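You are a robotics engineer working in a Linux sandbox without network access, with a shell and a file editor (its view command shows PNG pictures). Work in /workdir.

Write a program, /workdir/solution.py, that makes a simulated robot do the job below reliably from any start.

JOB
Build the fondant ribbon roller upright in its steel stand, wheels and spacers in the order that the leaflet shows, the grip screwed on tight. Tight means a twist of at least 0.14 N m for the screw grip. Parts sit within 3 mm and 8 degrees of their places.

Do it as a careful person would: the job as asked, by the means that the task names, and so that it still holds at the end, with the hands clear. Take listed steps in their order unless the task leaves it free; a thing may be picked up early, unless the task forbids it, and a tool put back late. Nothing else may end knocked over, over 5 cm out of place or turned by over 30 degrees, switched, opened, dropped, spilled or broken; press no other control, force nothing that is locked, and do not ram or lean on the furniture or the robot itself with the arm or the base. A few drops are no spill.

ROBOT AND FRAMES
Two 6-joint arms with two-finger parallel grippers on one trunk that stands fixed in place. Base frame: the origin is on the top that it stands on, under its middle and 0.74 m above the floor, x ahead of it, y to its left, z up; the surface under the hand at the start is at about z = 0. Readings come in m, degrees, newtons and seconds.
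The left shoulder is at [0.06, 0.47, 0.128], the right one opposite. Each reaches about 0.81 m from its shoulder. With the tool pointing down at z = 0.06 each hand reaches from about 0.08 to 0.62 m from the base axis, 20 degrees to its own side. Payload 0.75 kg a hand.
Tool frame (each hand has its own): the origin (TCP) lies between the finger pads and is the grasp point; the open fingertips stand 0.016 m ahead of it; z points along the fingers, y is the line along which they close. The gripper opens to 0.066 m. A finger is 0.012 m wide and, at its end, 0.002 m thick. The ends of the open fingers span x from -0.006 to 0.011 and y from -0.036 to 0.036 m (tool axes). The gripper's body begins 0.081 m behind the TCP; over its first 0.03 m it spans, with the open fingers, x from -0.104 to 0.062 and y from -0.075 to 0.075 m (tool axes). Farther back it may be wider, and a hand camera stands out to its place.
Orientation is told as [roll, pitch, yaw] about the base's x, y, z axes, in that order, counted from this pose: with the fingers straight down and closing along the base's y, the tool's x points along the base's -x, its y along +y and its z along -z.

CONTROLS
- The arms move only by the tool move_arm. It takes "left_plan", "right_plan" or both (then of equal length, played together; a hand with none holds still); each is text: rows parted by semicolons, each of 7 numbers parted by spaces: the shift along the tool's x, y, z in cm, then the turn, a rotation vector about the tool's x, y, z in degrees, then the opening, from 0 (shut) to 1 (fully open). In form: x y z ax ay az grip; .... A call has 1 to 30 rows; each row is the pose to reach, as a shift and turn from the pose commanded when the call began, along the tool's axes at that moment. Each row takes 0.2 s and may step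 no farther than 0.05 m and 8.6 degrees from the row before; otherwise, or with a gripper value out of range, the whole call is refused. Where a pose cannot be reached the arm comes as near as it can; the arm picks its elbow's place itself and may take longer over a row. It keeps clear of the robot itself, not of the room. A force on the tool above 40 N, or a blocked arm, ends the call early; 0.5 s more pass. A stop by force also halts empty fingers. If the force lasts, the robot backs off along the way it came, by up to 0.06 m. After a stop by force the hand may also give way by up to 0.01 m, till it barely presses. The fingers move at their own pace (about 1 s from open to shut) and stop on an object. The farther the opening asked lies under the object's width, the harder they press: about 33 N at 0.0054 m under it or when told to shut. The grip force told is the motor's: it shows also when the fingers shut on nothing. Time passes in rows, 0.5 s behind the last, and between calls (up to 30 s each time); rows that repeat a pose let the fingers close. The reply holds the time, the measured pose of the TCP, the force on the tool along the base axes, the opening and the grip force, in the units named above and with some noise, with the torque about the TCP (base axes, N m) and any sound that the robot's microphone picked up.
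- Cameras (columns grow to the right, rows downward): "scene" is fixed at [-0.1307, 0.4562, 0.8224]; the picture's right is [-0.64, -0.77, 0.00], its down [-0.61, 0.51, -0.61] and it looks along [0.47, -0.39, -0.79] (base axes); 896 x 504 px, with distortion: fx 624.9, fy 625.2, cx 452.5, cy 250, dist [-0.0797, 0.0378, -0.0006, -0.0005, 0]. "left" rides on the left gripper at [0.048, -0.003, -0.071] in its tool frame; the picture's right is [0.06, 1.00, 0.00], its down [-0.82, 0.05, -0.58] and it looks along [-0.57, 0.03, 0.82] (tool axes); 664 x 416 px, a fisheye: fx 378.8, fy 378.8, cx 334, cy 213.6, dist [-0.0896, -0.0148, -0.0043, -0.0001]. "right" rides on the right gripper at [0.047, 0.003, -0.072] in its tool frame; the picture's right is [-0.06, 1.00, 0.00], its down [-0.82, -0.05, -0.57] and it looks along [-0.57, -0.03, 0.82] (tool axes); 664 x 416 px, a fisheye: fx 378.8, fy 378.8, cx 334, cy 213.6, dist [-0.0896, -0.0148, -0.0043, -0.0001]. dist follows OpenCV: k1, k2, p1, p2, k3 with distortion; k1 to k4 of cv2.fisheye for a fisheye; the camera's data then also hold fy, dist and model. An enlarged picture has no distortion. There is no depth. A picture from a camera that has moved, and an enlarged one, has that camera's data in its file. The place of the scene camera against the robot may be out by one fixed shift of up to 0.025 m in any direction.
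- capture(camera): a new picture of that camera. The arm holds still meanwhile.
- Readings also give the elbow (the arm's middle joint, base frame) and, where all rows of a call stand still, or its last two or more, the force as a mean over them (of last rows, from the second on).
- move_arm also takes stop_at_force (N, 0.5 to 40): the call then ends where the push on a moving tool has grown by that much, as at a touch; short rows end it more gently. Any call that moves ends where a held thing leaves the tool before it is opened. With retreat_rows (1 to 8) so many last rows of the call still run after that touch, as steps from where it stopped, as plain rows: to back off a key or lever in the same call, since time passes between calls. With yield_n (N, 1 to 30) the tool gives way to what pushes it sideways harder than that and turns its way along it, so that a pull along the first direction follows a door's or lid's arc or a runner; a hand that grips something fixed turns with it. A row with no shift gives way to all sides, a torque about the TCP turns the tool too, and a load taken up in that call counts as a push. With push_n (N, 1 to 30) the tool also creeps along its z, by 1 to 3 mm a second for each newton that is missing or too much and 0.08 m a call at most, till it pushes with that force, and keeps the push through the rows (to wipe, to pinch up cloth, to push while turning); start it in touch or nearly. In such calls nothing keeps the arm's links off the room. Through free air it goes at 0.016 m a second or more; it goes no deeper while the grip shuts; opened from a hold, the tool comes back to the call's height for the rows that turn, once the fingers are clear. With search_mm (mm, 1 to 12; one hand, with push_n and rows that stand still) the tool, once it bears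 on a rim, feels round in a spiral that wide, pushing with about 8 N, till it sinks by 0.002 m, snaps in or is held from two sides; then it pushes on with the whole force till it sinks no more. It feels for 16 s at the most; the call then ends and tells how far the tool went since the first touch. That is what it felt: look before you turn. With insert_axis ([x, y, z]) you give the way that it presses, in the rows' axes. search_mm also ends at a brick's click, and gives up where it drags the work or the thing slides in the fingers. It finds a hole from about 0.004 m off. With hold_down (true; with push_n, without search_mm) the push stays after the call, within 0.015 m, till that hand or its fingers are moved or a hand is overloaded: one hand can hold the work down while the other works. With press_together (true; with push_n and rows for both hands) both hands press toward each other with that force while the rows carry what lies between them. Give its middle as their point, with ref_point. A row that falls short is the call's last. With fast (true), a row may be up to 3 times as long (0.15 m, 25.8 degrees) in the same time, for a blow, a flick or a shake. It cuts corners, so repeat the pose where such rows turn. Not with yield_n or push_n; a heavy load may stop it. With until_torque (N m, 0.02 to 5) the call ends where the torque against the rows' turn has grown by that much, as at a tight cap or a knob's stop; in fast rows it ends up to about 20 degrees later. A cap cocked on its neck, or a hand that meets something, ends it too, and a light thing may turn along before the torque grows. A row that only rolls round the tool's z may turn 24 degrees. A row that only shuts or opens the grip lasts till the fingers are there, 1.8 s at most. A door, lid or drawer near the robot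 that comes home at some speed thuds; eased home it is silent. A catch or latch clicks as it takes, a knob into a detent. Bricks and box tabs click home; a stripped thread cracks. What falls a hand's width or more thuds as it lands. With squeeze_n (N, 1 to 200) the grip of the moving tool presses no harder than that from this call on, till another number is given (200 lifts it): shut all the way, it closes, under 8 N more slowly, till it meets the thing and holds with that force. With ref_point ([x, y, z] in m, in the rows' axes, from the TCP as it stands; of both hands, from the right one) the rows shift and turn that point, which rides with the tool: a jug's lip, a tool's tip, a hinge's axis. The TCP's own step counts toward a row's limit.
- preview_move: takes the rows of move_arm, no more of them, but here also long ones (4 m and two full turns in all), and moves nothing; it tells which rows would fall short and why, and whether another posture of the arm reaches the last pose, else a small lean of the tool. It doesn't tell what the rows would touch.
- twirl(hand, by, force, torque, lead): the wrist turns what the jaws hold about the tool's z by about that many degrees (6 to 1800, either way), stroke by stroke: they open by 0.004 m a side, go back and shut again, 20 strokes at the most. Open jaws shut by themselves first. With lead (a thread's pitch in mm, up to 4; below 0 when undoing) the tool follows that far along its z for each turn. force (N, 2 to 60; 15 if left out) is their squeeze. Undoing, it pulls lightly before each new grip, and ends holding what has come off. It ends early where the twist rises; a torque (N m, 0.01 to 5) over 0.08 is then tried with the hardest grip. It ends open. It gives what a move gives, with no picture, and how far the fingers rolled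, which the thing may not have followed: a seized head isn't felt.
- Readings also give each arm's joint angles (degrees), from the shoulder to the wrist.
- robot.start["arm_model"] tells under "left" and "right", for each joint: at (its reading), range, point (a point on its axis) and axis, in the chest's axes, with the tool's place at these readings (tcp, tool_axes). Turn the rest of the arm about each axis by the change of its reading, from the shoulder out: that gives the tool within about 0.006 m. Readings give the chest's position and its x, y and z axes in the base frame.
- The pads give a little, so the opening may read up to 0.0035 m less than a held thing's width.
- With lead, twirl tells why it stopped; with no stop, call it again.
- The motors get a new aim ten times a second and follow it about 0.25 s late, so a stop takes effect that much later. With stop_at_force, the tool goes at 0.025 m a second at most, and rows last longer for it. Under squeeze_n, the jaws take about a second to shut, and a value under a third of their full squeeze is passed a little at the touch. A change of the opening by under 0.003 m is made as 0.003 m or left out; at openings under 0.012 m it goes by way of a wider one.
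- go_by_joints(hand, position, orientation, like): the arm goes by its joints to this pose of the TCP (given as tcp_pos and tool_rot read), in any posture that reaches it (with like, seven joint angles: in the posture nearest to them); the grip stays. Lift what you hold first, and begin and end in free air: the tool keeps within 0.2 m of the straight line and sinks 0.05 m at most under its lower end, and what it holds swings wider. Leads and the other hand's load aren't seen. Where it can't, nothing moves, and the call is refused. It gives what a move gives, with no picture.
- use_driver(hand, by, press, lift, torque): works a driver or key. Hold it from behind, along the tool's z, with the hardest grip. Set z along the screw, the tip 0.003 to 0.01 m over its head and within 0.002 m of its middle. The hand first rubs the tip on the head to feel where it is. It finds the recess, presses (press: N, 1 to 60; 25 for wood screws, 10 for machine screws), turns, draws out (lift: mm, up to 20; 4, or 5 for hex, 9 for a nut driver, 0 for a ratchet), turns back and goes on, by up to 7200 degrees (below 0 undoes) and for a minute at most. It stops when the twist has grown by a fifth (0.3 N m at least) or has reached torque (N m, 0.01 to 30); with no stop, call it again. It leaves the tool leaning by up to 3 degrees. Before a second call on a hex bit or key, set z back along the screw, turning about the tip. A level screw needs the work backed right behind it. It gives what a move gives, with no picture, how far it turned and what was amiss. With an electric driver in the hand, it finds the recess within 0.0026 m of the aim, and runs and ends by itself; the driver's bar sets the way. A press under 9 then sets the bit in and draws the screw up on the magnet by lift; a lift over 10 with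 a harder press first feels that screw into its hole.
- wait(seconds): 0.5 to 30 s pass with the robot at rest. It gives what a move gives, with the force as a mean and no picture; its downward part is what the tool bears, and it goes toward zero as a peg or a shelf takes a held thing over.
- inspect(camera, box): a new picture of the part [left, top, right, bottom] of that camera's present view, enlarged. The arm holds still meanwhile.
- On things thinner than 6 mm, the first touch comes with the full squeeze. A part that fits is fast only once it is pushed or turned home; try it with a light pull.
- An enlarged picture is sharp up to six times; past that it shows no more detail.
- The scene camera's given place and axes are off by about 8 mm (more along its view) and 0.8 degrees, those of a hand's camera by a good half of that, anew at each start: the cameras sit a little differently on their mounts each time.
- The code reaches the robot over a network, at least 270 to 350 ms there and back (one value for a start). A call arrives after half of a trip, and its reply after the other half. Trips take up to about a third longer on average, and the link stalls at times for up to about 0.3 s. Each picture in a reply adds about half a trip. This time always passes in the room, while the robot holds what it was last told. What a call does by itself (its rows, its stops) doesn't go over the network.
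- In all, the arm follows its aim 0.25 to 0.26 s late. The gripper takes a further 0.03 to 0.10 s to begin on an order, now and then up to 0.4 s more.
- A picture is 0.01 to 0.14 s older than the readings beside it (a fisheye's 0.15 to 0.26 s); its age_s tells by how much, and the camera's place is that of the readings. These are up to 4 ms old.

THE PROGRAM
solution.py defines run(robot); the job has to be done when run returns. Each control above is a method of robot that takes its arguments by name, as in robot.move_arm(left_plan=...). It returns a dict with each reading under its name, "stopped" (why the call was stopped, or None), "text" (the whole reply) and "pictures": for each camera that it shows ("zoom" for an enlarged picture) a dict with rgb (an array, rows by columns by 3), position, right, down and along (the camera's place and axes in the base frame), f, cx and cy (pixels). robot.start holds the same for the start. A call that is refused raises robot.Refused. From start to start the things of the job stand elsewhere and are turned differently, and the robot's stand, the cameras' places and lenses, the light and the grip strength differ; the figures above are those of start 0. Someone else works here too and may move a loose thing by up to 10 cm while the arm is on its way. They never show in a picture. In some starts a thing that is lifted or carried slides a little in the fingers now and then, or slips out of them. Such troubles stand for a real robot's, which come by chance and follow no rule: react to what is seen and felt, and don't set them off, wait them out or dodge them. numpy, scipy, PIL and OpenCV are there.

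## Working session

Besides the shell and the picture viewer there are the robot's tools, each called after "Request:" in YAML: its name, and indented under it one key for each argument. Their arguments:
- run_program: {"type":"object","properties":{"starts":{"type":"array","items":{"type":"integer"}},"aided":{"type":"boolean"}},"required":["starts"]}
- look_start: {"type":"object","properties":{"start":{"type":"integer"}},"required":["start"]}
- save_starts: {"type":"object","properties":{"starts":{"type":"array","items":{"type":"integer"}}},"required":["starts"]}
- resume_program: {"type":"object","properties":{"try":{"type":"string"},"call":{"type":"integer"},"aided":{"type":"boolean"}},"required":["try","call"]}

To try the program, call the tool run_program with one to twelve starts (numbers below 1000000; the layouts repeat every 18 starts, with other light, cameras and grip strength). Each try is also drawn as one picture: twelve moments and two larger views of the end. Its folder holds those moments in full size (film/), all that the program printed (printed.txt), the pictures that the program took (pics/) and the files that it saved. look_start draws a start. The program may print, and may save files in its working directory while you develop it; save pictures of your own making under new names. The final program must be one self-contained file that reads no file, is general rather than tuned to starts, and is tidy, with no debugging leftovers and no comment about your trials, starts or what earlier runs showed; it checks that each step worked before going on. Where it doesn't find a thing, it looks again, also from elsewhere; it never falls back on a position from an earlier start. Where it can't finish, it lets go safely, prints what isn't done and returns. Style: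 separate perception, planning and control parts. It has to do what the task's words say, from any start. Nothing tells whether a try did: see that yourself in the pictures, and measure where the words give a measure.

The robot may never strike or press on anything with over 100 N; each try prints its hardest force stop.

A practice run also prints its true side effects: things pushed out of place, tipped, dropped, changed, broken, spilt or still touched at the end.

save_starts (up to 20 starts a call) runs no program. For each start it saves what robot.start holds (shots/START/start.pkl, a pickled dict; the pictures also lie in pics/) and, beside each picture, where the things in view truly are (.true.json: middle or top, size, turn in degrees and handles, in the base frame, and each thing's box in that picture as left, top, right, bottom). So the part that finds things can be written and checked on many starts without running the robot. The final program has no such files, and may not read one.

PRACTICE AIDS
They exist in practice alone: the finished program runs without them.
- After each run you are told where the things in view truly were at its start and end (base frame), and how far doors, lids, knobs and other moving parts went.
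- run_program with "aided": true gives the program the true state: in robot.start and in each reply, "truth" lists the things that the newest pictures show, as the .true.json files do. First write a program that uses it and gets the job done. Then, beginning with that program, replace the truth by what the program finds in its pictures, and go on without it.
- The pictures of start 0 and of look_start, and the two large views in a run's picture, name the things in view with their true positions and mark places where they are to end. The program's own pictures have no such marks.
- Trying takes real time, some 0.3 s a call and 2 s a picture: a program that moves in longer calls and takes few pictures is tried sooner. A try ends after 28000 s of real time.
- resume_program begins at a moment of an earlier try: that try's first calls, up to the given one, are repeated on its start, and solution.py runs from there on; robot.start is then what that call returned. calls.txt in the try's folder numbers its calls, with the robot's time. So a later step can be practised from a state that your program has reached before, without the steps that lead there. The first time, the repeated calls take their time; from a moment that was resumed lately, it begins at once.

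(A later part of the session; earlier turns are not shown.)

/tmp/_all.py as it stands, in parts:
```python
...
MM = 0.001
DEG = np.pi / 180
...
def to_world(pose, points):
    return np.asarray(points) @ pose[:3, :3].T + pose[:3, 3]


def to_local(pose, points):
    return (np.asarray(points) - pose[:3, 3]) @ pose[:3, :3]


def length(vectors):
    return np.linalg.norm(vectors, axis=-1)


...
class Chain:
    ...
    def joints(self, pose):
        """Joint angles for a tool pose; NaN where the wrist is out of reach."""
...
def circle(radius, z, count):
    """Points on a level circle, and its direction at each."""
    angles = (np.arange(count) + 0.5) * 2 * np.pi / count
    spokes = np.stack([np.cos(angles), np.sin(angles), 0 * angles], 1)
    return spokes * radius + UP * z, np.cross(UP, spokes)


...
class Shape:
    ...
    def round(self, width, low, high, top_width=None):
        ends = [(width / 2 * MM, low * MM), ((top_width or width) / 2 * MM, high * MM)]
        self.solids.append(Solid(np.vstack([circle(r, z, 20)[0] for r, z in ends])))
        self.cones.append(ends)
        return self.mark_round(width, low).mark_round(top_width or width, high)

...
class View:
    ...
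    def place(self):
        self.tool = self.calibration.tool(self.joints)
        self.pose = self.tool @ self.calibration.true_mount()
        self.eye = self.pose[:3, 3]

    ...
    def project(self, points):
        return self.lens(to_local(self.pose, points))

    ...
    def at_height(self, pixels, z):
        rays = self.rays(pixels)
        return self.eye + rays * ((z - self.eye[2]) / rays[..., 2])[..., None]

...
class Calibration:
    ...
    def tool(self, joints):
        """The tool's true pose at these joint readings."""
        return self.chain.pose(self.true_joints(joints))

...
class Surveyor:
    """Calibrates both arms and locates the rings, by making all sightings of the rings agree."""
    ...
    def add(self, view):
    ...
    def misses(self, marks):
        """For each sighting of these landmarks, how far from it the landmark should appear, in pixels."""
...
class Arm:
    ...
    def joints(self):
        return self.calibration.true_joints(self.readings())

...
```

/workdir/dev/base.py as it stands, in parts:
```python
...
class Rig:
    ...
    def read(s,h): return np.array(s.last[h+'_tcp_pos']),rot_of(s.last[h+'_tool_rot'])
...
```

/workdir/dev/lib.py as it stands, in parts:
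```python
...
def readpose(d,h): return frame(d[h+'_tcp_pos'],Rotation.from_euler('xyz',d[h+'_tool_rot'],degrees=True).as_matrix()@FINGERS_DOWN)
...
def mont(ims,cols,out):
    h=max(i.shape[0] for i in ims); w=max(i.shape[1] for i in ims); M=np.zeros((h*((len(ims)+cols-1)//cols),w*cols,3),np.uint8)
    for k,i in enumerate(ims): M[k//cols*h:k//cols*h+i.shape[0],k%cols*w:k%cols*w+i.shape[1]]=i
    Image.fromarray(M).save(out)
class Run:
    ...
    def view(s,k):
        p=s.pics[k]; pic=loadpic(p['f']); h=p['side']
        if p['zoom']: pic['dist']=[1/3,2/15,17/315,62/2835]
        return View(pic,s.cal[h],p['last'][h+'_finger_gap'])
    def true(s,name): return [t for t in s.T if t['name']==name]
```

Request:
run_program:
  starts: [18,19,21,22,23,24,26,29,30,31,33,45]
  aided: true

```text
start 18: the program ran to its end; ended at 102 s after 54 calls; force stops 0; side effects: none; picture: runs/008_start18/film.png
truly, at the start (base frame, m): roller spindle middle [0.469, 0.339, 0.077], turned 161.0 degrees; washer middle [0.307, -0.057, 0.022], turned -87.0 degrees; edge wheel middle [0.245, 0.167, 0.023], turned -74.0 degrees; narrow spacer middle [0.179, -0.126, 0.023], turned -87.0 degrees; stitch wheel middle [0.135, 0.223, 0.023], turned -74.0 degrees; medium spacer middle [0.241, -0.061, 0.025], turned -87.0 degrees; stitch wheel middle [0.308, 0.273, 0.023], turned -74.0 degrees; narrow spacer middle [0.245, -0.123, 0.023], turned -87.0 degrees; edge wheel middle [0.158, 0.142, 0.023], turned -74.0 degrees; wide spacer middle [0.311, -0.119, 0.03], turned -87.0 degrees; wavy wheel middle [0.221, 0.248, 0.023], turned -74.0 degrees; washer middle [0.175, -0.064, 0.022], turned -87.0 degrees; screw grip middle [0.306, -0.006, 0.015], turned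 -103.0 degrees; centre rod middle [0.246, -0.209, 0.099], turned 90.0 degrees; spacer peg board middle [0.279, -0.09, 0.015], turned -87.0 degrees; short dowel straw middle [0.2, -0.209, 0.049], turned 90.0 degrees
truly, at the end (base frame, m): roller spindle middle [0.469, 0.339, 0.077], turned 161.0 degrees; washer middle [0.307, -0.057, 0.022], turned -87.0 degrees; edge wheel middle [0.245, 0.167, 0.023], turned -74.0 degrees; narrow spacer middle [0.179, -0.126, 0.023], turned -87.0 degrees; stitch wheel middle [0.135, 0.223, 0.023], turned -74.0 degrees; medium spacer middle [0.241, -0.061, 0.025], turned -87.0 degrees; stitch wheel middle [0.308, 0.273, 0.023], turned -74.0 degrees; narrow spacer middle [0.245, -0.123, 0.023], turned -87.0 degrees; edge wheel middle [0.158, 0.142, 0.023], turned -74.0 degrees; wide spacer middle [0.311, -0.119, 0.03], turned -87.0 degrees; wavy wheel middle [0.221, 0.248, 0.023], turned -74.0 degrees; washer middle [0.175, -0.064, 0.022], turned -87.0 degrees; screw grip middle [0.306, -0.006, 0.015], turned -103.0 degrees; pinstriped tier middle [0.308, -0.54, 0.054], turned -90.0 degrees; long dowel straw middle [0.246, -0.347, 0.067], turned 90.0 degrees; long dowel straw middle [0.2, -0.347, 0.067], turned 90.0 degrees

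start 19: the program ran to its end; ended at 102 s after 54 calls; force stops 0; side effects: none; picture: runs/008_start19/film.png
truly, at the start (base frame, m): roller spindle middle [0.118, 0.201, 0.077], turned -136.0 degrees; washer middle [0.409, -0.045, 0.022], turned -88.0 degrees; edge wheel middle [0.274, 0.188, 0.023], turned -84.0 degrees; narrow spacer middle [0.28, -0.112, 0.023], turned -88.0 degrees; stitch wheel middle [0.176, 0.263, 0.023], turned -84.0 degrees; medium spacer middle [0.343, -0.048, 0.025], turned -88.0 degrees; stitch wheel middle [0.355, 0.281, 0.023], turned -84.0 degrees; narrow spacer middle [0.346, -0.11, 0.023], turned -88.0 degrees; edge wheel middle [0.184, 0.18, 0.023], turned -84.0 degrees; wide spacer middle [0.411, -0.107, 0.03], turned -88.0 degrees; wavy wheel middle [0.266, 0.272, 0.023], turned -84.0 degrees; washer middle [0.277, -0.05, 0.022], turned -88.0 degrees; screw grip middle [0.494, 0.074, 0.015], turned 29.0 degrees; centre rod middle [0.296, -0.209, 0.099], turned 90.0 degrees; wheel peg board middle [0.27, 0.23, 0.018], turned -84.0 degrees; spacer peg board middle [0.38, -0.077, 0.015], turned -88.0 degrees
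truly, at the end (base frame, m): roller spindle middle [0.118, 0.201, 0.077], turned -136.0 degrees; washer middle [0.409, -0.045, 0.022], turned -88.0 degrees; edge wheel middle [0.274, 0.188, 0.023], turned -84.0 degrees; narrow spacer middle [0.28, -0.112, 0.023], turned -88.0 degrees; stitch wheel middle [0.176, 0.263, 0.023], turned -84.0 degrees; medium spacer middle [0.343, -0.048, 0.025], turned -88.0 degrees; stitch wheel middle [0.355, 0.281, 0.023], turned -84.0 degrees; narrow spacer middle [0.346, -0.11, 0.023], turned -88.0 degrees; edge wheel middle [0.184, 0.18, 0.023], turned -84.0 degrees; wide spacer middle [0.411, -0.107, 0.03], turned -88.0 degrees; wavy wheel middle [0.266, 0.272, 0.023], turned -84.0 degrees; washer middle [0.277, -0.05, 0.022], turned -88.0 degrees; screw grip middle [0.494, 0.074, 0.015], turned 29.0 degrees; pinstriped tier middle [0.358, -0.54, 0.054], turned -90.0 degrees; long dowel straw middle [0.25, -0.347, 0.067], turned 90.0 degrees; long dowel straw middle [0.296, -0.347, 0.067], turned 90.0 degrees

start 21: the program ran to its end; ended at 101 s after 54 calls; force stops 0; side effects: none; picture: runs/008_start21/film.png
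truly, at the start (base frame, m): roller spindle middle [0.185, 0.041, 0.077], turned 27.0 degrees; washer middle [0.265, -0.05, 0.022], turned -90.0 degrees; edge wheel middle [0.367, 0.182, 0.023], turned -77.0 degrees; narrow spacer middle [0.133, -0.112, 0.023], turned -90.0 degrees; stitch wheel middle [0.26, 0.243, 0.023], turned -77.0 degrees; medium spacer middle [0.199, -0.05, 0.025], turned -90.0 degrees; stitch wheel middle [0.435, 0.285, 0.023], turned -77.0 degrees; narrow spacer middle [0.199, -0.112, 0.023], turned -90.0 degrees; edge wheel middle [0.279, 0.162, 0.023], turned -77.0 degrees; wide spacer middle [0.265, -0.112, 0.03], turned -90.0 degrees; wavy wheel middle [0.347, 0.264, 0.023], turned -77.0 degrees; washer middle [0.133, -0.05, 0.022], turned -90.0 degrees; screw grip middle [0.338, -0.161, 0.019], turned -42.0 degrees; centre rod middle [0.296, -0.209, 0.099], turned 90.0 degrees; long dowel straw middle [0.296, -0.255, 0.067], turned 90.0 degrees; short dowel straw middle [0.25, -0.209, 0.049], turned 90.0 degrees
truly, at the end (base frame, m): roller spindle middle [0.185, 0.041, 0.077], turned 27.0 degrees; washer middle [0.265, -0.05, 0.022], turned -90.0 degrees; edge wheel middle [0.367, 0.182, 0.023], turned -77.0 degrees; narrow spacer middle [0.133, -0.112, 0.023], turned -90.0 degrees; stitch wheel middle [0.26, 0.243, 0.023], turned -77.0 degrees; medium spacer middle [0.199, -0.05, 0.025], turned -90.0 degrees; stitch wheel middle [0.435, 0.285, 0.023], turned -77.0 degrees; narrow spacer middle [0.199, -0.112, 0.023], turned -90.0 degrees; edge wheel middle [0.279, 0.162, 0.023], turned -77.0 degrees; wide spacer middle [0.265, -0.112, 0.03], turned -90.0 degrees; wavy wheel middle [0.347, 0.264, 0.023], turned -77.0 degrees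; washer middle [0.133, -0.05, 0.022], turned -90.0 degrees; screw grip middle [0.338, -0.161, 0.019], turned -42.0 degrees; pinstriped tier middle [0.358, -0.54, 0.054], turned -90.0 degrees; long dowel straw middle [0.25, -0.347, 0.067], turned 90.0 degrees; long dowel straw middle [0.296, -0.347, 0.067], turned 90.0 degrees

start 22: the program ran to its end; ended at 100 s after 54 calls; force stops 0; side effects: none; picture: runs/008_start22/film.png
truly, at the start (base frame, m): roller spindle middle [0.411, 0.125, 0.077], turned -84.0 degrees; washer middle [0.298, 0.011, 0.022], turned -84.0 degrees; edge wheel middle [0.362, 0.233, 0.023], turned -95.0 degrees; narrow spacer middle [0.173, -0.064, 0.023], turned -84.0 degrees; stitch wheel middle [0.279, 0.324, 0.023], turned -95.0 degrees; medium spacer middle [0.232, 0.004, 0.025], turned -84.0 degrees; stitch wheel middle [0.458, 0.309, 0.023], turned -95.0 degrees; narrow spacer middle [0.238, -0.057, 0.023], turned -84.0 degrees; edge wheel middle [0.272, 0.24, 0.023], turned -95.0 degrees; wide spacer middle [0.304, -0.05, 0.03], turned -84.0 degrees; wavy wheel middle [0.369, 0.317, 0.023], turned -95.0 degrees; washer middle [0.166, -0.002, 0.022], turned -84.0 degrees; screw grip middle [0.502, 0.057, 0.015], turned 111.0 degrees; centre rod middle [0.296, -0.159, 0.099], turned 90.0 degrees; short dowel straw middle [0.25, -0.159, 0.049], turned 90.0 degrees; long dowel straw middle [0.296, -0.205, 0.067], turned 90.0 degrees
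truly, at the end (base frame, m): roller spindle middle [0.411, 0.125, 0.077], turned -84.0 degrees; washer middle [0.298, 0.011, 0.022], turned -84.0 degrees; edge wheel middle [0.362, 0.233, 0.023], turned -95.0 degrees; narrow spacer middle [0.173, -0.064, 0.023], turned -84.0 degrees; stitch wheel middle [0.279, 0.324, 0.023], turned -95.0 degrees; medium spacer middle [0.232, 0.004, 0.025], turned -84.0 degrees; stitch wheel middle [0.458, 0.309, 0.023], turned -95.0 degrees; narrow spacer middle [0.238, -0.057, 0.023], turned -84.0 degrees; edge wheel middle [0.272, 0.24, 0.023], turned -95.0 degrees; wide spacer middle [0.304, -0.05, 0.03], turned -84.0 degrees; wavy wheel middle [0.369, 0.317, 0.023], turned -95.0 degrees; washer middle [0.166, -0.002, 0.022], turned -84.0 degrees; screw grip middle [0.502, 0.057, 0.015], turned 111.0 degrees; pinstriped tier middle [0.358, -0.49, 0.054], turned -90.0 degrees; screw ring middle [0.233, 0.487, 0.013], turned 90.0 degrees; nozzle cover middle [0.233, 0.417, 0.021], turned 90.0 degrees

start 23: the program ran to its end; ended at 98 s after 54 calls; force stops 0; side effects: none; picture: runs/008_start23/film.png
truly, at the start (base frame, m): roller spindle middle [0.172, 0.276, 0.077], turned -5.0 degrees; washer middle [0.321, -0.021, 0.022], turned -74.0 degrees; edge wheel middle [0.357, 0.18, 0.023], turned -90.0 degrees; narrow spacer middle [0.21, -0.116, 0.023], turned -74.0 degrees; stitch wheel middle [0.266, 0.263, 0.023], turned -90.0 degrees; medium spacer middle [0.257, -0.038, 0.025], turned -74.0 degrees; stitch wheel middle [0.446, 0.264, 0.023], turned -90.0 degrees; narrow spacer middle [0.274, -0.098, 0.023], turned -74.0 degrees; edge wheel middle [0.267, 0.179, 0.023], turned -90.0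 degrees; wide spacer middle [0.337, -0.08, 0.03], turned -74.0 degrees; wavy wheel middle [0.356, 0.264, 0.023], turned -90.0 degrees; washer middle [0.194, -0.056, 0.022], turned -74.0 degrees; screw grip middle [0.305, 0.093, 0.015], turned 157.0 degrees; centre rod middle [0.296, -0.209, 0.099], turned 90.0 degrees; spacer peg board middle [0.3, -0.059, 0.015], turned -74.0 degrees; short dowel straw middle [0.25, -0.209, 0.049], turned 90.0 degrees
truly, at the end (base frame, m): roller spindle middle [0.172, 0.276, 0.077], turned -5.0 degrees; washer middle [0.321, -0.021, 0.022], turned -74.0 degrees; edge wheel middle [0.357, 0.18, 0.023], turned -90.0 degrees; narrow spacer middle [0.21, -0.116, 0.023], turned -74.0 degrees; stitch wheel middle [0.266, 0.263, 0.023], turned -90.0 degrees; medium spacer middle [0.257, -0.038, 0.025], turned -74.0 degrees; stitch wheel middle [0.446, 0.264, 0.023], turned -90.0 degrees; narrow spacer middle [0.274, -0.098, 0.023], turned -74.0 degrees; edge wheel middle [0.267, 0.179, 0.023], turned -90.0 degrees; wide spacer middle [0.337, -0.08, 0.03], turned -74.0 degrees; wavy wheel middle [0.356, 0.264, 0.023], turned -90.0 degrees; washer middle [0.194, -0.056, 0.022], turned -74.0 degrees; screw grip middle [0.305, 0.093, 0.015], turned 157.0 degrees; pinstriped tier middle [0.358, -0.54, 0.054], turned -90.0 degrees; long dowel straw middle [0.25, -0.347, 0.067], turned 90.0 degrees; long dowel straw middle [0.296, -0.347, 0.067], turned 90.0 degrees

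start 24: the program ran to its end; ended at 99 s after 54 calls; force stops 0; side effects: none; picture: runs/008_start24/film.png
truly, at the start (base frame, m): roller spindle middle [0.433, 0.098, 0.016], turned -174.0 degrees; washer middle [0.243, -0.008, 0.022], turned -85.0 degrees; edge wheel middle [0.316, 0.247, 0.023], turned -89.0 degrees; narrow spacer middle [0.117, -0.082, 0.023], turned -85.0 degrees; stitch wheel middle [0.224, 0.329, 0.023], turned -89.0 degrees; medium spacer middle [0.177, -0.014, 0.025], turned -85.0 degrees; stitch wheel middle [0.404, 0.333, 0.023], turned -89.0 degrees; narrow spacer middle [0.183, -0.076, 0.023], turned -85.0 degrees; edge wheel middle [0.226, 0.245, 0.023], turned -89.0 degrees; wide spacer middle [0.248, -0.07, 0.03], turned -85.0 degrees; wavy wheel middle [0.314, 0.331, 0.023], turned -89.0 degrees; washer middle [0.111, -0.02, 0.022], turned -85.0 degrees; screw grip middle [0.359, 0.141, 0.015], turned 137.0 degrees; pinstriped tier middle [0.308, -0.49, 0.054], turned -90.0 degrees; cake leaflet middle [0.582, -0.32, 0.133], turned -90.0 degrees; long dowel straw middle [0.246, -0.297, 0.067], turned 90.0 degrees
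truly, at the end (base frame, m): roller spindle middle [0.433, 0.098, 0.016], turned -174.0 degrees; washer middle [0.243, -0.008, 0.022], turned -85.0 degrees; edge wheel middle [0.316, 0.247, 0.023], turned -89.0 degrees; narrow spacer middle [0.117, -0.082, 0.023], turned -85.0 degrees; stitch wheel middle [0.224, 0.329, 0.023], turned -89.0 degrees; medium spacer middle [0.177, -0.014, 0.025], turned -85.0 degrees; stitch wheel middle [0.404, 0.333, 0.023], turned -89.0 degrees; narrow spacer middle [0.183, -0.076, 0.023], turned -85.0 degrees; edge wheel middle [0.226, 0.245, 0.023], turned -89.0 degrees; wide spacer middle [0.248, -0.07, 0.03], turned -85.0 degrees; wavy wheel middle [0.314, 0.331, 0.023], turned -89.0 degrees; washer middle [0.111, -0.02, 0.022], turned -85.0 degrees; screw grip middle [0.359, 0.141, 0.015], turned 137.0 degrees; pinstriped tier middle [0.308, -0.49, 0.054], turned -90.0 degrees; screw ring middle [0.253, 0.487, 0.013], turned 90.0 degrees; nozzle cover middle [0.253, 0.417, 0.021], turned 90.0 degrees

start 26: the program ran to its end; ended at 104 s after 54 calls; force stops 0; side effects: none; picture: runs/008_start26/film.png
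truly, at the start (base frame, m): roller spindle middle [-0.037, 0.19, 0.018], turned -30.0 degrees; washer middle [0.259, -0.08, 0.022], turned -79.0 degrees; edge wheel middle [0.237, 0.127, 0.023], turned -91.0 degrees; narrow spacer middle [0.142, -0.167, 0.023], turned -79.0 degrees; stitch wheel middle [0.148, 0.212, 0.023], turned -91.0 degrees; medium spacer middle [0.194, -0.093, 0.025], turned -79.0 degrees; stitch wheel middle [0.328, 0.21, 0.023], turned -91.0 degrees; narrow spacer middle [0.206, -0.154, 0.023], turned -79.0 degrees; edge wheel middle [0.147, 0.128, 0.023], turned -91.0 degrees; wide spacer middle [0.271, -0.141, 0.03], turned -79.0 degrees; wavy wheel middle [0.238, 0.211, 0.023], turned -91.0 degrees; washer middle [0.129, -0.106, 0.022], turned -79.0 degrees; screw grip middle [0.385, -0.186, 0.015], turned -113.0 degrees; centre rod middle [0.246, -0.259, 0.099], turned 90.0 degrees; long dowel straw middle [0.246, -0.305, 0.067], turned 90.0 degrees; grass tier middle [0.383, -0.335, 0.031], turned -90.0 degrees
truly, at the end (base frame, m): roller spindle middle [-0.037, 0.19, 0.018], turned -30.0 degrees; washer middle [0.259, -0.08, 0.022], turned -79.0 degrees; edge wheel middle [0.237, 0.127, 0.023], turned -91.0 degrees; narrow spacer middle [0.142, -0.167, 0.023], turned -79.0 degrees; stitch wheel middle [0.148, 0.212, 0.023], turned -91.0 degrees; medium spacer middle [0.194, -0.093, 0.025], turned -79.0 degrees; stitch wheel middle [0.328, 0.21, 0.023], turned -91.0 degrees; narrow spacer middle [0.206, -0.154, 0.023], turned -79.0 degrees; edge wheel middle [0.147, 0.128, 0.023], turned -91.0 degrees; wide spacer middle [0.271, -0.141, 0.03], turned -79.0 degrees; wavy wheel middle [0.238, 0.211, 0.023], turned -91.0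 degrees; washer middle [0.129, -0.106, 0.022], turned -79.0 degrees; screw grip middle [0.385, -0.186, 0.015], turned -113.0 degrees; long dowel straw middle [0.246, -0.397, 0.067], turned 90.0 degrees; long dowel straw middle [0.2, -0.397, 0.067], turned 90.0 degrees; pinstriped tier middle [0.308, -0.59, 0.054], turned -90.0 degrees

start 29: the program ran to its end; ended at 94 s after 54 calls; force stops 0; side effects: none; picture: runs/008_start29/film.png
truly, at the start (base frame, m): roller spindle middle [0.279, -0.092, 0.077], turned -77.0 degrees; washer middle [0.408, -0.22, 0.022], turned -98.0 degrees; edge wheel middle [0.36, -0.005, 0.023], turned -86.0 degrees; narrow spacer middle [0.269, -0.263, 0.023], turned -98.0 degrees; stitch wheel middle [0.264, 0.073, 0.023], turned -86.0 degrees; medium spacer middle [0.343, -0.211, 0.025], turned -98.0 degrees; stitch wheel middle [0.444, 0.086, 0.023], turned -86.0 degrees; narrow spacer middle [0.334, -0.272, 0.023], turned -98.0 degrees; edge wheel middle [0.271, -0.011, 0.023], turned -86.0 degrees; wide spacer middle [0.399, -0.282, 0.03], turned -98.0 degrees; wavy wheel middle [0.354, 0.079, 0.023], turned -86.0 degrees; washer middle [0.278, -0.201, 0.022], turned -98.0 degrees; screw grip middle [0.182, -0.275, 0.015], turned -162.0 degrees; centre rod middle [0.296, -0.409, 0.099], turned 90.0 degrees; long dowel straw middle [0.296, -0.455, 0.067], turned 90.0 degrees; short dowel straw middle [0.25, -0.409, 0.049], turned 90.0 degrees
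truly, at the end (base frame, m): roller spindle middle [0.279, -0.092, 0.077], turned -77.0 degrees; washer middle [0.408, -0.22, 0.022], turned -98.0 degrees; edge wheel middle [0.36, -0.005, 0.023], turned -86.0 degrees; narrow spacer middle [0.269, -0.263, 0.023], turned -98.0 degrees; stitch wheel middle [0.264, 0.073, 0.023], turned -86.0 degrees; medium spacer middle [0.343, -0.211, 0.025], turned -98.0 degrees; stitch wheel middle [0.444, 0.086, 0.023], turned -86.0 degrees; narrow spacer middle [0.334, -0.272, 0.023], turned -98.0 degrees; edge wheel middle [0.271, -0.011, 0.023], turned -86.0 degrees; wide spacer middle [0.399, -0.282, 0.03], turned -98.0 degrees; wavy wheel middle [0.354, 0.079, 0.023], turned -86.0 degrees; washer middle [0.278, -0.201, 0.022], turned -98.0 degrees; screw grip middle [0.182, -0.275, 0.015], turned -162.0 degrees; centre rod middle [0.296, -0.409, 0.099], turned 90.0 degrees; long dowel straw middle [0.296, -0.501, 0.067], turned 90.0 degrees; long dowel straw middle [0.25, -0.547, 0.067], turned 90.0 degrees

start 30: the program ran to its end; ended at 100 s after 54 calls; force stops 0; side effects: none; picture: runs/008_start30/film.png
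truly, at the start (base frame, m): roller spindle middle [0.428, 0.024, 0.087], turned -158.0 degrees; washer middle [0.291, -0.124, 0.022], turned -116.0 degrees; edge wheel middle [0.304, 0.061, 0.023], turned -96.0 degrees; narrow spacer middle [0.146, -0.121, 0.023], turned -116.0 degrees; stitch wheel middle [0.223, 0.154, 0.023], turned -96.0 degrees; medium spacer middle [0.232, -0.095, 0.025], turned -116.0 degrees; stitch wheel middle [0.402, 0.135, 0.023], turned -96.0 degrees; narrow spacer middle [0.205, -0.15, 0.023], turned -116.0 degrees; edge wheel middle [0.214, 0.07, 0.023], turned -96.0 degrees; wide spacer middle [0.264, -0.18, 0.03], turned -116.0 degrees; wavy wheel middle [0.312, 0.144, 0.023], turned -96.0 degrees; washer middle [0.173, -0.065, 0.022], turned -116.0 degrees; screw grip middle [0.432, -0.085, 0.015], turned -155.0 degrees; centre rod middle [0.246, -0.309, 0.099], turned 90.0 degrees; spacer peg board middle [0.251, -0.138, 0.015], turned -116.0 degrees; wheel peg board middle [0.308, 0.103, 0.018], turned -96.0 degrees
truly, at the end (base frame, m): roller spindle middle [0.428, 0.024, 0.087], turned -158.0 degrees; washer middle [0.291, -0.124, 0.022], turned -116.0 degrees; edge wheel middle [0.304, 0.061, 0.023], turned -96.0 degrees; narrow spacer middle [0.146, -0.121, 0.023], turned -116.0 degrees; stitch wheel middle [0.223, 0.154, 0.023], turned -96.0 degrees; medium spacer middle [0.232, -0.095, 0.025], turned -116.0 degrees; stitch wheel middle [0.402, 0.135, 0.023], turned -96.0 degrees; narrow spacer middle [0.205, -0.15, 0.023], turned -116.0 degrees; edge wheel middle [0.214, 0.07, 0.023], turned -96.0 degrees; wide spacer middle [0.264, -0.18, 0.03], turned -116.0 degrees; wavy wheel middle [0.312, 0.144, 0.023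], turned -96.0 degrees; washer middle [0.173, -0.065, 0.022], turned -116.0 degrees; screw grip middle [0.432, -0.085, 0.015], turned -155.0 degrees; long dowel straw middle [0.246, -0.447, 0.067], turned 90.0 degrees; long dowel straw middle [0.2, -0.447, 0.067], turned 90.0 degrees; long dowel straw middle [0.246, -0.401, 0.067], turned 90.0 degrees

start 31: the program ran to its end; ended at 101 s after 54 calls; force stops 0; side effects: none; picture: runs/008_start31/film.png
truly, at the start (base frame, m): roller spindle middle [0.433, 0.104, 0.087], turned 11.0 degrees; washer middle [0.336, -0.156, 0.022], turned -87.0 degrees; edge wheel middle [0.306, 0.091, 0.023], turned -96.0 degrees; narrow spacer middle [0.207, -0.224, 0.023], turned -87.0 degrees; stitch wheel middle [0.225, 0.183, 0.023], turned -96.0 degrees; medium spacer middle [0.27, -0.16, 0.025], turned -87.0 degrees; stitch wheel middle [0.404, 0.166, 0.023], turned -96.0 degrees; narrow spacer middle [0.273, -0.221, 0.023], turned -87.0 degrees; edge wheel middle [0.217, 0.1, 0.023], turned -96.0 degrees; wide spacer middle [0.339, -0.218, 0.03], turned -87.0 degrees; wavy wheel middle [0.314, 0.175, 0.023], turned -96.0 degrees; washer middle [0.204, -0.163, 0.022], turned -87.0 degrees; screw grip middle [0.135, -0.252, 0.015], turned 164.0 degrees; centre rod middle [0.246, -0.309, 0.099], turned 90.0 degrees; grass tier middle [0.383, -0.385, 0.031], turned -90.0 degrees; long dowel straw middle [0.246, -0.355, 0.067], turned 90.0 degrees
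truly, at the end (base frame, m): roller spindle middle [0.433, 0.104, 0.087], turned 11.0 degrees; washer middle [0.336, -0.156, 0.022], turned -87.0 degrees; edge wheel middle [0.306, 0.091, 0.023], turned -96.0 degrees; narrow spacer middle [0.207, -0.224, 0.023], turned -87.0 degrees; stitch wheel middle [0.225, 0.183, 0.023], turned -96.0 degrees; medium spacer middle [0.27, -0.16, 0.025], turned -87.0 degrees; stitch wheel middle [0.404, 0.166, 0.023], turned -96.0 degrees; narrow spacer middle [0.273, -0.221, 0.023], turned -87.0 degrees; edge wheel middle [0.217, 0.1, 0.023], turned -96.0 degrees; wide spacer middle [0.339, -0.218, 0.03], turned -87.0 degrees; wavy wheel middle [0.314, 0.175, 0.023], turned -96.0 degrees; washer middle [0.204, -0.163, 0.022], turned -87.0 degrees; screw grip middle [0.135, -0.252, 0.015], turned 164.0 degrees; long dowel straw middle [0.246, -0.447, 0.067], turned 90.0 degrees; long dowel straw middle [0.2, -0.447, 0.067], turned 90.0 degrees; long dowel straw middle [0.246, -0.401, 0.067], turned 90.0 degrees

start 33: the program ran to its end; ended at 101 s after 54 calls; force stops 0; side effects: none; picture: runs/008_start33/film.png
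truly, at the start (base frame, m): roller spindle middle [0.194, -0.004, 0.077], turned 97.0 degrees; washer middle [0.298, -0.097, 0.022], turned -87.0 degrees; edge wheel middle [0.29, 0.135, 0.023], turned -90.0 degrees; narrow spacer middle [0.169, -0.166, 0.023], turned -87.0 degrees; stitch wheel middle [0.199, 0.218, 0.023], turned -90.0 degrees; medium spacer middle [0.232, -0.1, 0.025], turned -87.0 degrees; stitch wheel middle [0.379, 0.219, 0.023], turned -90.0 degrees; narrow spacer middle [0.235, -0.162, 0.023], turned -87.0 degrees; edge wheel middle [0.2, 0.134, 0.023], turned -90.0 degrees; wide spacer middle [0.301, -0.159, 0.03], turned -87.0 degrees; wavy wheel middle [0.289, 0.219, 0.023], turned -90.0 degrees; washer middle [0.166, -0.104, 0.022], turned -87.0 degrees; screw grip middle [0.348, -0.227, 0.015], turned -115.0 degrees; centre rod middle [0.246, -0.259, 0.099], turned 90.0 degrees; roller leaflet middle [0.545, 0.041, 0.133], turned -90.0 degrees; wheel peg board middle [0.289, 0.177, 0.018], turned -90.0 degrees
truly, at the end (base frame, m): roller spindle middle [0.194, -0.004, 0.077], turned 97.0 degrees; washer middle [0.298, -0.097, 0.022], turned -87.0 degrees; edge wheel middle [0.29, 0.135, 0.023], turned -90.0 degrees; narrow spacer middle [0.169, -0.166, 0.023], turned -87.0 degrees; stitch wheel middle [0.199, 0.218, 0.023], turned -90.0 degrees; medium spacer middle [0.232, -0.1, 0.025], turned -87.0 degrees; stitch wheel middle [0.379, 0.219, 0.023], turned -90.0 degrees; narrow spacer middle [0.235, -0.162, 0.023], turned -87.0 degrees; edge wheel middle [0.2, 0.134, 0.023], turned -90.0 degrees; wide spacer middle [0.301, -0.159, 0.03], turned -87.0 degrees; wavy wheel middle [0.289, 0.219, 0.023], turned -90.0 degrees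; washer middle [0.166, -0.104, 0.022], turned -87.0 degrees; screw grip middle [0.348, -0.227, 0.015], turned -115.0 degrees; long dowel straw middle [0.246, -0.397, 0.067], turned 90.0 degrees; long dowel straw middle [0.2, -0.397, 0.067], turned 90.0 degrees; pinstriped tier middle [0.308, -0.59, 0.054], turned -90.0 degrees

start 45: the program ran to its end; ended at 129 s after 67 calls; force stops 0; side effects: none; picture: runs/008_start45/film.png
truly, at the start (base frame, m): roller spindle middle [0.365, 0.149, 0.077], turned -97.0 degrees; washer middle [0.291, 0.012, 0.022], turned -79.0 degrees; edge wheel middle [0.303, 0.259, 0.023], turned -89.0 degrees; narrow spacer middle [0.174, -0.075, 0.023], turned -79.0 degrees; stitch wheel middle [0.212, 0.342, 0.023], turned -89.0 degrees; medium spacer middle [0.227, -0.001, 0.025], turned -79.0 degrees; stitch wheel middle [0.392, 0.344, 0.023], turned -89.0 degrees; narrow spacer middle [0.239, -0.062, 0.023], turned -79.0 degrees; edge wheel middle [0.213, 0.258, 0.023], turned -89.0 degrees; wide spacer middle [0.304, -0.049, 0.03], turned -79.0 degrees; wavy wheel middle [0.302, 0.343, 0.023], turned -89.0 degrees; washer middle [0.162, -0.014, 0.022], turned -79.0 degrees; screw grip middle [0.123, 0.11, 0.015], turned -129.0 degrees; pinstriped tier middle [0.308, -0.49, 0.054], turned -90.0 degrees; nozzle cover middle [0.323, 0.417, 0.021], turned 90.0 degrees; wheel peg board middle [0.302, 0.301, 0.018], turned -89.0 degrees
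truly, at the end (base frame, m): roller spindle middle [0.365, 0.149, 0.077], turned -97.0 degrees; washer middle [0.291, 0.012, 0.022], turned -79.0 degrees; edge wheel middle [0.303, 0.259, 0.023], turned -89.0 degrees; narrow spacer middle [0.174, -0.075, 0.023], turned -79.0 degrees; stitch wheel middle [0.212, 0.342, 0.023], turned -89.0 degrees; medium spacer middle [0.227, -0.001, 0.025], turned -79.0 degrees; stitch wheel middle [0.392, 0.344, 0.023], turned -89.0 degrees; narrow spacer middle [0.239, -0.062, 0.023], turned -79.0 degrees; edge wheel middle [0.213, 0.258, 0.023], turned -89.0 degrees; wide spacer middle [0.304, -0.049, 0.03], turned -79.0 degrees; wavy wheel middle [0.302, 0.343, 0.023], turned -89.0 degrees; washer middle [0.162, -0.014, 0.022], turned -79.0 degrees; screw grip middle [0.123, 0.11, 0.015], turned -129.0 degrees; centre rod middle [0.246, -0.159, 0.099], turned 90.0 degrees; wheel peg board middle [0.302, 0.301, 0.018], turned -89.0 degrees; long dowel straw middle [0.246, -0.205, 0.067], turned 90.0 degrees
```

```bash
cd /workdir/dev; cat > t4.py <<'EOF'
exec(open('lib.py').read())
R=Run('008_start45'); S=Surveyor(list(R.cal.values()))
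for k in range(24): S.add(R.view(k))
ims=[]
for k in range(24,len(R.pics)):
    v=R.view(k); T=R.cal['right'].tool(R.cal['right'].chain.joints(readpose(R.pics[k]['last'],'right'))); im=cv2.convertScaleAbs((v.rgb/255.)**.55*255)
    e=to_local(T,v.eye); print(e)
    ax=0 if abs(e[1])>abs(e[0]) else 1
    if abs(e[2])>max(abs(e[:2])): G=lambda a,b:np.array([a,b,-.095]); rng=range(-120,121,20)
    else: G=(lambda a,b:np.array([a,0,b])) if ax==0 else (lambda a,b:np.array([0,a,b])); rng=range(-240,41,20)
    for a in range(-120,121,20):
        for b in rng:
            u=v.project(to_world(T,G(a*MM,b*MM))).round().astype(int); cv2.circle(im,tuple(u.tolist()),3 if a==0 and b==0 else 1,(255,0,0) if a>0 else (0,160,0) if a==0 else (0,0,255),-1)
    ims.append(im)
mont(ims,3,'/workdir/pics/m1.png')
EOF
python t4.py
```

```text
[ 0.01  0.39 -0.07]
[-0.27  0.28 -0.07]
[-0.39  0.01 -0.07]
[-0.28 -0.27 -0.07]
[-0.01 -0.39 -0.07]
[-0.04 -0.    0.27]
```

View /workdir/pics/m1.png

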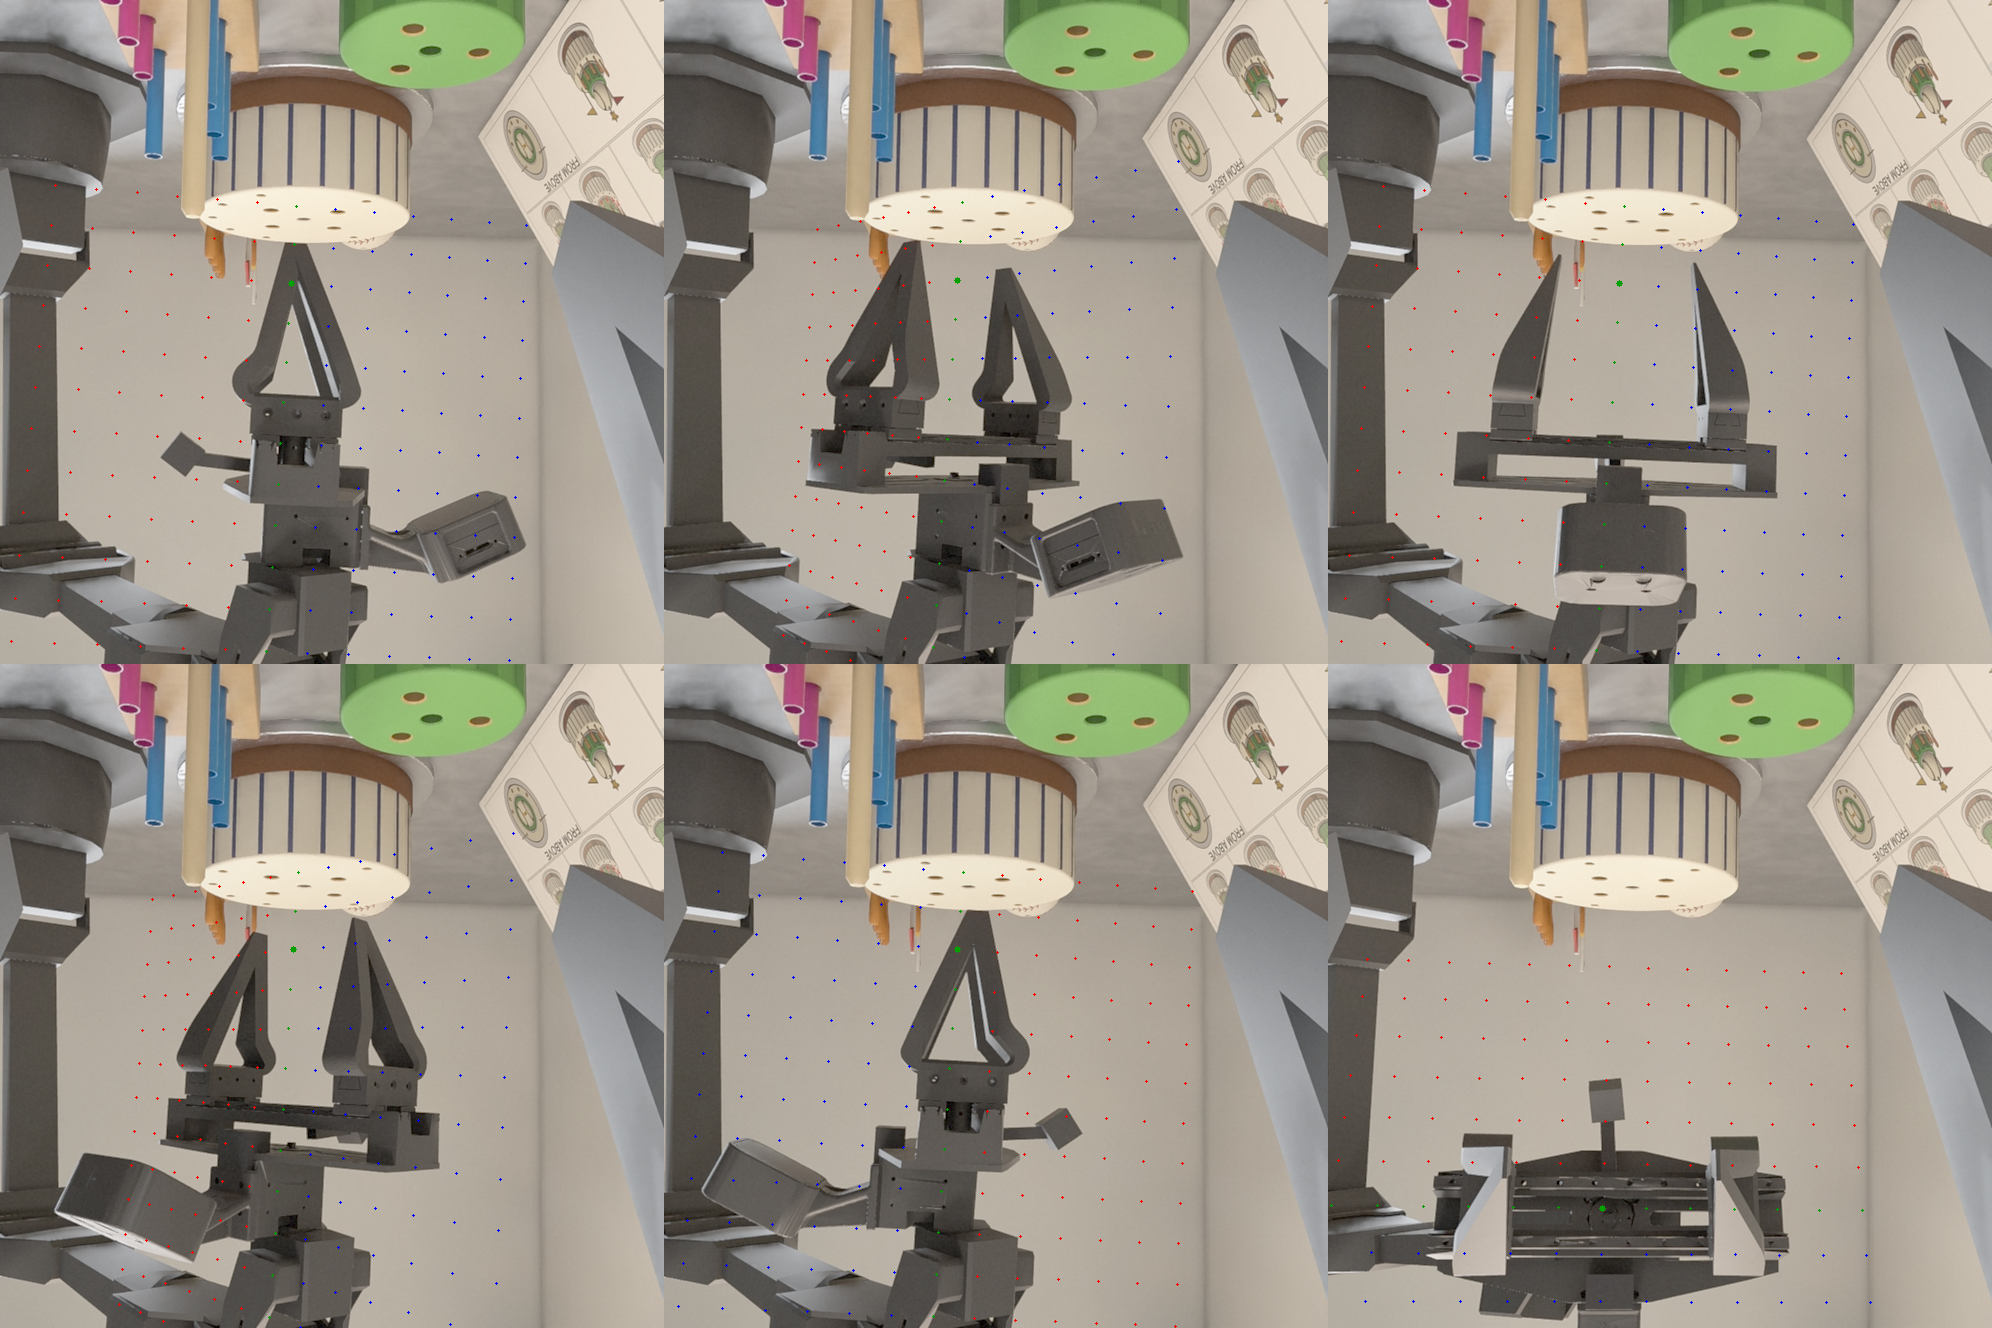

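```bash
cd /workdir/dev; cat > t5.py <<'EOF'
exec(open('lib.py').read())
out=[]
for run in sys.argv[1:]:
    R=Run(run); S=Surveyor(list(R.cal.values())); rec=[]; _s=spot_rings; t=time.time()
    def spot_rings(v,z):
        r=_s(v,z); rec.extend((v,x) for x in r); return r
    for k in range(24): S.add(R.view(k))
    spot_rings=_s; good=[];bad=[];E=[];M=[]
    for v,x in rec:
        p=v.at_height(x.pixel,.02); d=min(length(p[:2]-t['centre'][:2]) for t in R.true(x.kind.name))
        (good if d<.006 else bad).append((round(float(x.score),2),x.kind.name[:5]))
    for m in S.landmarks:
        d=min([np.array(t['centre'][:2])-m.place[:2] for t in R.true(m.kind.name)],key=length)
        if length(d)<.01: E.append(d*1e3); M.append((m.kind.name[:4],len(m.seen),np.sqrt(np.mean(np.vstack(list(S.misses([m])))**2)).round(2).item()))
    print(run,'t %.0f'%(time.time()-t),len(E),'err',np.mean(E,0),np.std(E,0),'good',len(good),np.percentile([g[0] for g in good],[0,5,25,50]),'bad',len(bad),sorted(bad)[-4:],'\n    ',sorted(M))
EOF
export OMP_NUM_THREADS=1 OPENBLAS_NUM_THREADS=1; python t5.py 007_start27 008_start18 008_start19 008_start21 > /tmp/a & python t5.py 008_start22 008_start23 008_start24 008_start26 >/tmp/b; wait; cat /tmp/a /tmp/b
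```

```text
007_start27 t 33 11 err [-5.92  0.43] [0.46 0.32] good 78 [0.28 0.56 0.67 0.83] bad 65 [(0.91, 'washe'), (0.92, 'stitc'), (0.93, 'wavy '), (0.94, 'stitc')] 
     [('edge', 10, 0.3), ('edge', 13, 0.17), ('medi', 17, 0.19), ('narr', 13, 0.44), ('narr', 18, 0.4), ('stit', 3, 0.24), ('stit', 7, 0.34), ('wash', 10, 0.16), ('wash', 18, 0.29), ('wavy', 5, 0.15), ('wide', 15, 0.42)]
008_start18 t 31 12 err [-1.68  2.37] [1.1  0.53] good 139 [0.13 0.21 0.65 0.75] bad 9 [(0.2, 'wide '), (0.33, 'washe'), (0.36, 'washe'), (0.38, 'washe')] 
     [('edge', 11, 0.22), ('edge', 18, 0.28), ('medi', 13, 0.13), ('narr', 13, 0.18), ('narr', 16, 0.15), ('stit', 6, 0.43), ('stit', 9, 0.16), ('wash', 4, 0.18), ('wash', 11, 0.28), ('wash', 14, 0.14), ('wavy', 10, 0.32), ('wide', 14, 0.17)]
008_start22 t 32 11 err [-0.04  0.95] [0.98 1.01] good 136 [0.12 0.28 0.66 0.82] bad 10 [(0.23, 'washe'), (0.23, 'wide '), (0.26, 'washe'), (0.41, 'washe')] 
     [('edge', 11, 0.15), ('edge', 12, 0.17), ('medi', 17, 0.23), ('narr', 11, 0.18), ('narr', 18, 0.27), ('stit', 5, 0.19), ('stit', 5, 0.39), ('wash', 8, 0.17), ('wash', 21, 0.23), ('wavy', 8, 0.18), ('wide', 20, 0.33)]
008_start23 t 31 11 err [-0.33 -1.06] [0.33 0.36] good 154 [0.13 0.22 0.63 0.81] bad 5 [(0.16, 'wide '), (0.2, 'wide '), (0.21, 'wide '), (0.27, 'wide ')] 
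     [('edge', 15, 0.17), ('edge', 16, 0.25), ('medi', 19, 0.16), ('narr', 14, 0.19), ('narr', 18, 0.15), ('stit', 7, 0.49), ('stit', 8, 0.25), ('wash', 12, 0.28), ('wash', 19, 0.2), ('wavy', 10, 0.27), ('wide', 16, 0.25)]
008_start24 t 29 11 err [3.4  0.74] [1.77 0.44] good 104 [0.14 0.3  0.63 0.77] bad 13 [(0.62, 'wide '), (0.62, 'wide '), (0.8, 'narro'), (0.96, 'narro')] 
     [('edge', 7, 0.2), ('edge', 11, 0.36), ('medi', 14, 0.39), ('narr', 6, 0.12), ('narr', 17, 0.55), ('stit', 3, 0.21), ('stit', 4, 0.29), ('wash', 6, 0.21), ('wash', 19, 0.61), ('wavy', 8, 0.26), ('wide', 17, 1.5)]
008_start26 t 31 11 err [-3.27  1.69] [1.98 1.08] good 124 [0.18 0.34 0.69 0.83] bad 42 [(0.93, 'wavy '), (0.94, 'stitc'), (0.96, 'stitc'), (0.97, 'wavy ')] 
     [('edge', 13, 0.23), ('edge', 17, 0.26), ('medi', 17, 0.31), ('narr', 13, 0.22), ('narr', 17, 0.27), ('stit', 8, 0.29), ('stit', 10, 0.42), ('wash', 12, 0.22), ('wash', 15, 0.26), ('wavy', 14, 0.32), ('wide', 15, 0.36)]Traceback (most recent call last):
  File "/workdir/dev/t5.py", line 15, in <module>
    print(run,'t %.0f'%(time.time()-t),len(E),'err',np.mean(E,0),np.std(E,0),'good',len(good),np.percentile([g[0] for g in good],[0,5,25,50]),'bad',len(bad),sorted(bad)[-4:],'\n    ',sorted(M))
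                                                                                              ~~~~~~~~~~~~~^^^^^^^^^^^^^^^^^^^^^^^^^^^^^^^^^^
    return _quantile_unchecked(
        a, q, axis, out, overwrite_input, method, keepdims, weights)
    return _ureduce(a,
                    func=_quantile_ureduce_func,
    ...<5 lines>...
                    overwrite_input=overwrite_input,
                    method=method)
    r = func(a, **kwargs)
    result = _quantile(arr,
                       quantiles=q,
    ...<2 lines>...
                       out=out,
                       weights=wgt)
    slices_having_nans = np.isnan(arr[-1, ...])
                                  ~~~^^^^^^^^^
IndexError: index -1 is out of bounds for axis 0 with size 0
```

```bash
cd /workdir/dev; cat > t6.py <<'EOF'
exec(open('lib.py').read())
for run in sys.argv[1:]:
    R=Run(run); S=Surveyor(list(R.cal.values()))
    for k in range(24): S.add(R.view(k))
    print(run,[(m.kind.name[:4],len(m.seen),(min([np.array(t['centre'][:2])-m.place[:2] for t in R.true(m.kind.name)],key=length)*1e3).round().tolist()) for m in S.landmarks])
    for c in R.cal.values(): print(c.errors[:12]/DEG,c.errors[12:15]*1e3,c.errors[15:]/DEG)
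EOF
export OMP_NUM_THREADS=1 OPENBLAS_NUM_THREADS=1; python t6.py 007_start27  > /tmp/a & python t6.py 008_start19 >/tmp/b; wait; cat /tmp/a /tmp/b
```

```text
007_start27 [('stit', 3, [-7.0, -0.0]), ('wavy', 5, [-6.0, 0.0]), ('edge', 13, [-6.0, 0.0]), ('wash', 2, [-38.0, -470.0]), ('wide', 2, [37.0, -465.0]), ('edge', 10, [-6.0, 1.0]), ('wavy', 2, [-242.0, -160.0]), ('wash', 2, [-341.0, -546.0]), ('stit', 7, [-7.0, -0.0]), ('medi', 17, [-5.0, 1.0]), ('narr', 18, [-5.0, 1.0]), ('narr', 13, [-6.0, 0.0]), ('wide', 15, [-5.0, 1.0]), ('wash', 18, [-6.0, 1.0]), ('wash', 10, [-6.0, 1.0]), ('wash', 1, [-24.0, -113.0]), ('wash', 1, [-238.0, -71.0]), ('wash', 2, [58.0, 13.0]), ('wavy', 1, [114.0, 568.0]), ('wide', 1, [-76.0, 178.0])]
[-0.92  0.66 -0.97  2.64 -1.69 -1.17 -0.    0.01  0.08 -0.36 -0.81 -0.  ] [-1.84  1.7  -8.76] [-0.26  0.13  0.08]
[ 0.28  0.96 -1.   -1.94 -0.64  1.2   0.   -0.08  0.06 -0.19  0.09 -0.  ] [ 5.47 -2.34 -5.32] [-0.58  0.25  0.16]
008_start19 [('stit', 8, [7.0, -5.0]), ('wavy', 7, [9.0, -5.0]), ('edge', 18, [8.0, -5.0]), ('wide', 2, [110.0, -478.0]), ('wavy', 1, [-320.0, -291.0]), ('wavy', 1, [-315.0, -192.0]), ('wash', 20, [7.0, -3.0]), ('wash', 13, [6.0, -4.0]), ('narr', 18, [7.0, -2.0]), ('narr', 17, [7.0, -4.0]), ('medi', 16, [7.0, -4.0]), ('wide', 11, [5.0, -4.0]), ('edge', 8, [8.0, -3.0]), ('stit', 4, [9.0, -5.0]), ('wide', 2, [191.0, -535.0]), ('medi', 1, [118.0, -425.0]), ('wash', 2, [-157.0, -59.0]), ('wash', 1, [-62.0, -8.0])]
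[-1.    0.83 -0.11  4.41  2.13  0.12 -0.   -0.07  0.03 -0.81 -1.12 -0.  ] [-1.39  8.13 -0.93] [ 0.4  -0.05 -0.02]
[ 0.03  0.42 -0.87  0.34  1.63  0.72  0.   -0.06  0.15 -0.36 -0.13  0.  ] [-2.94  2.43 -7.2 ] [ 0.05 -0.    0.03]
```

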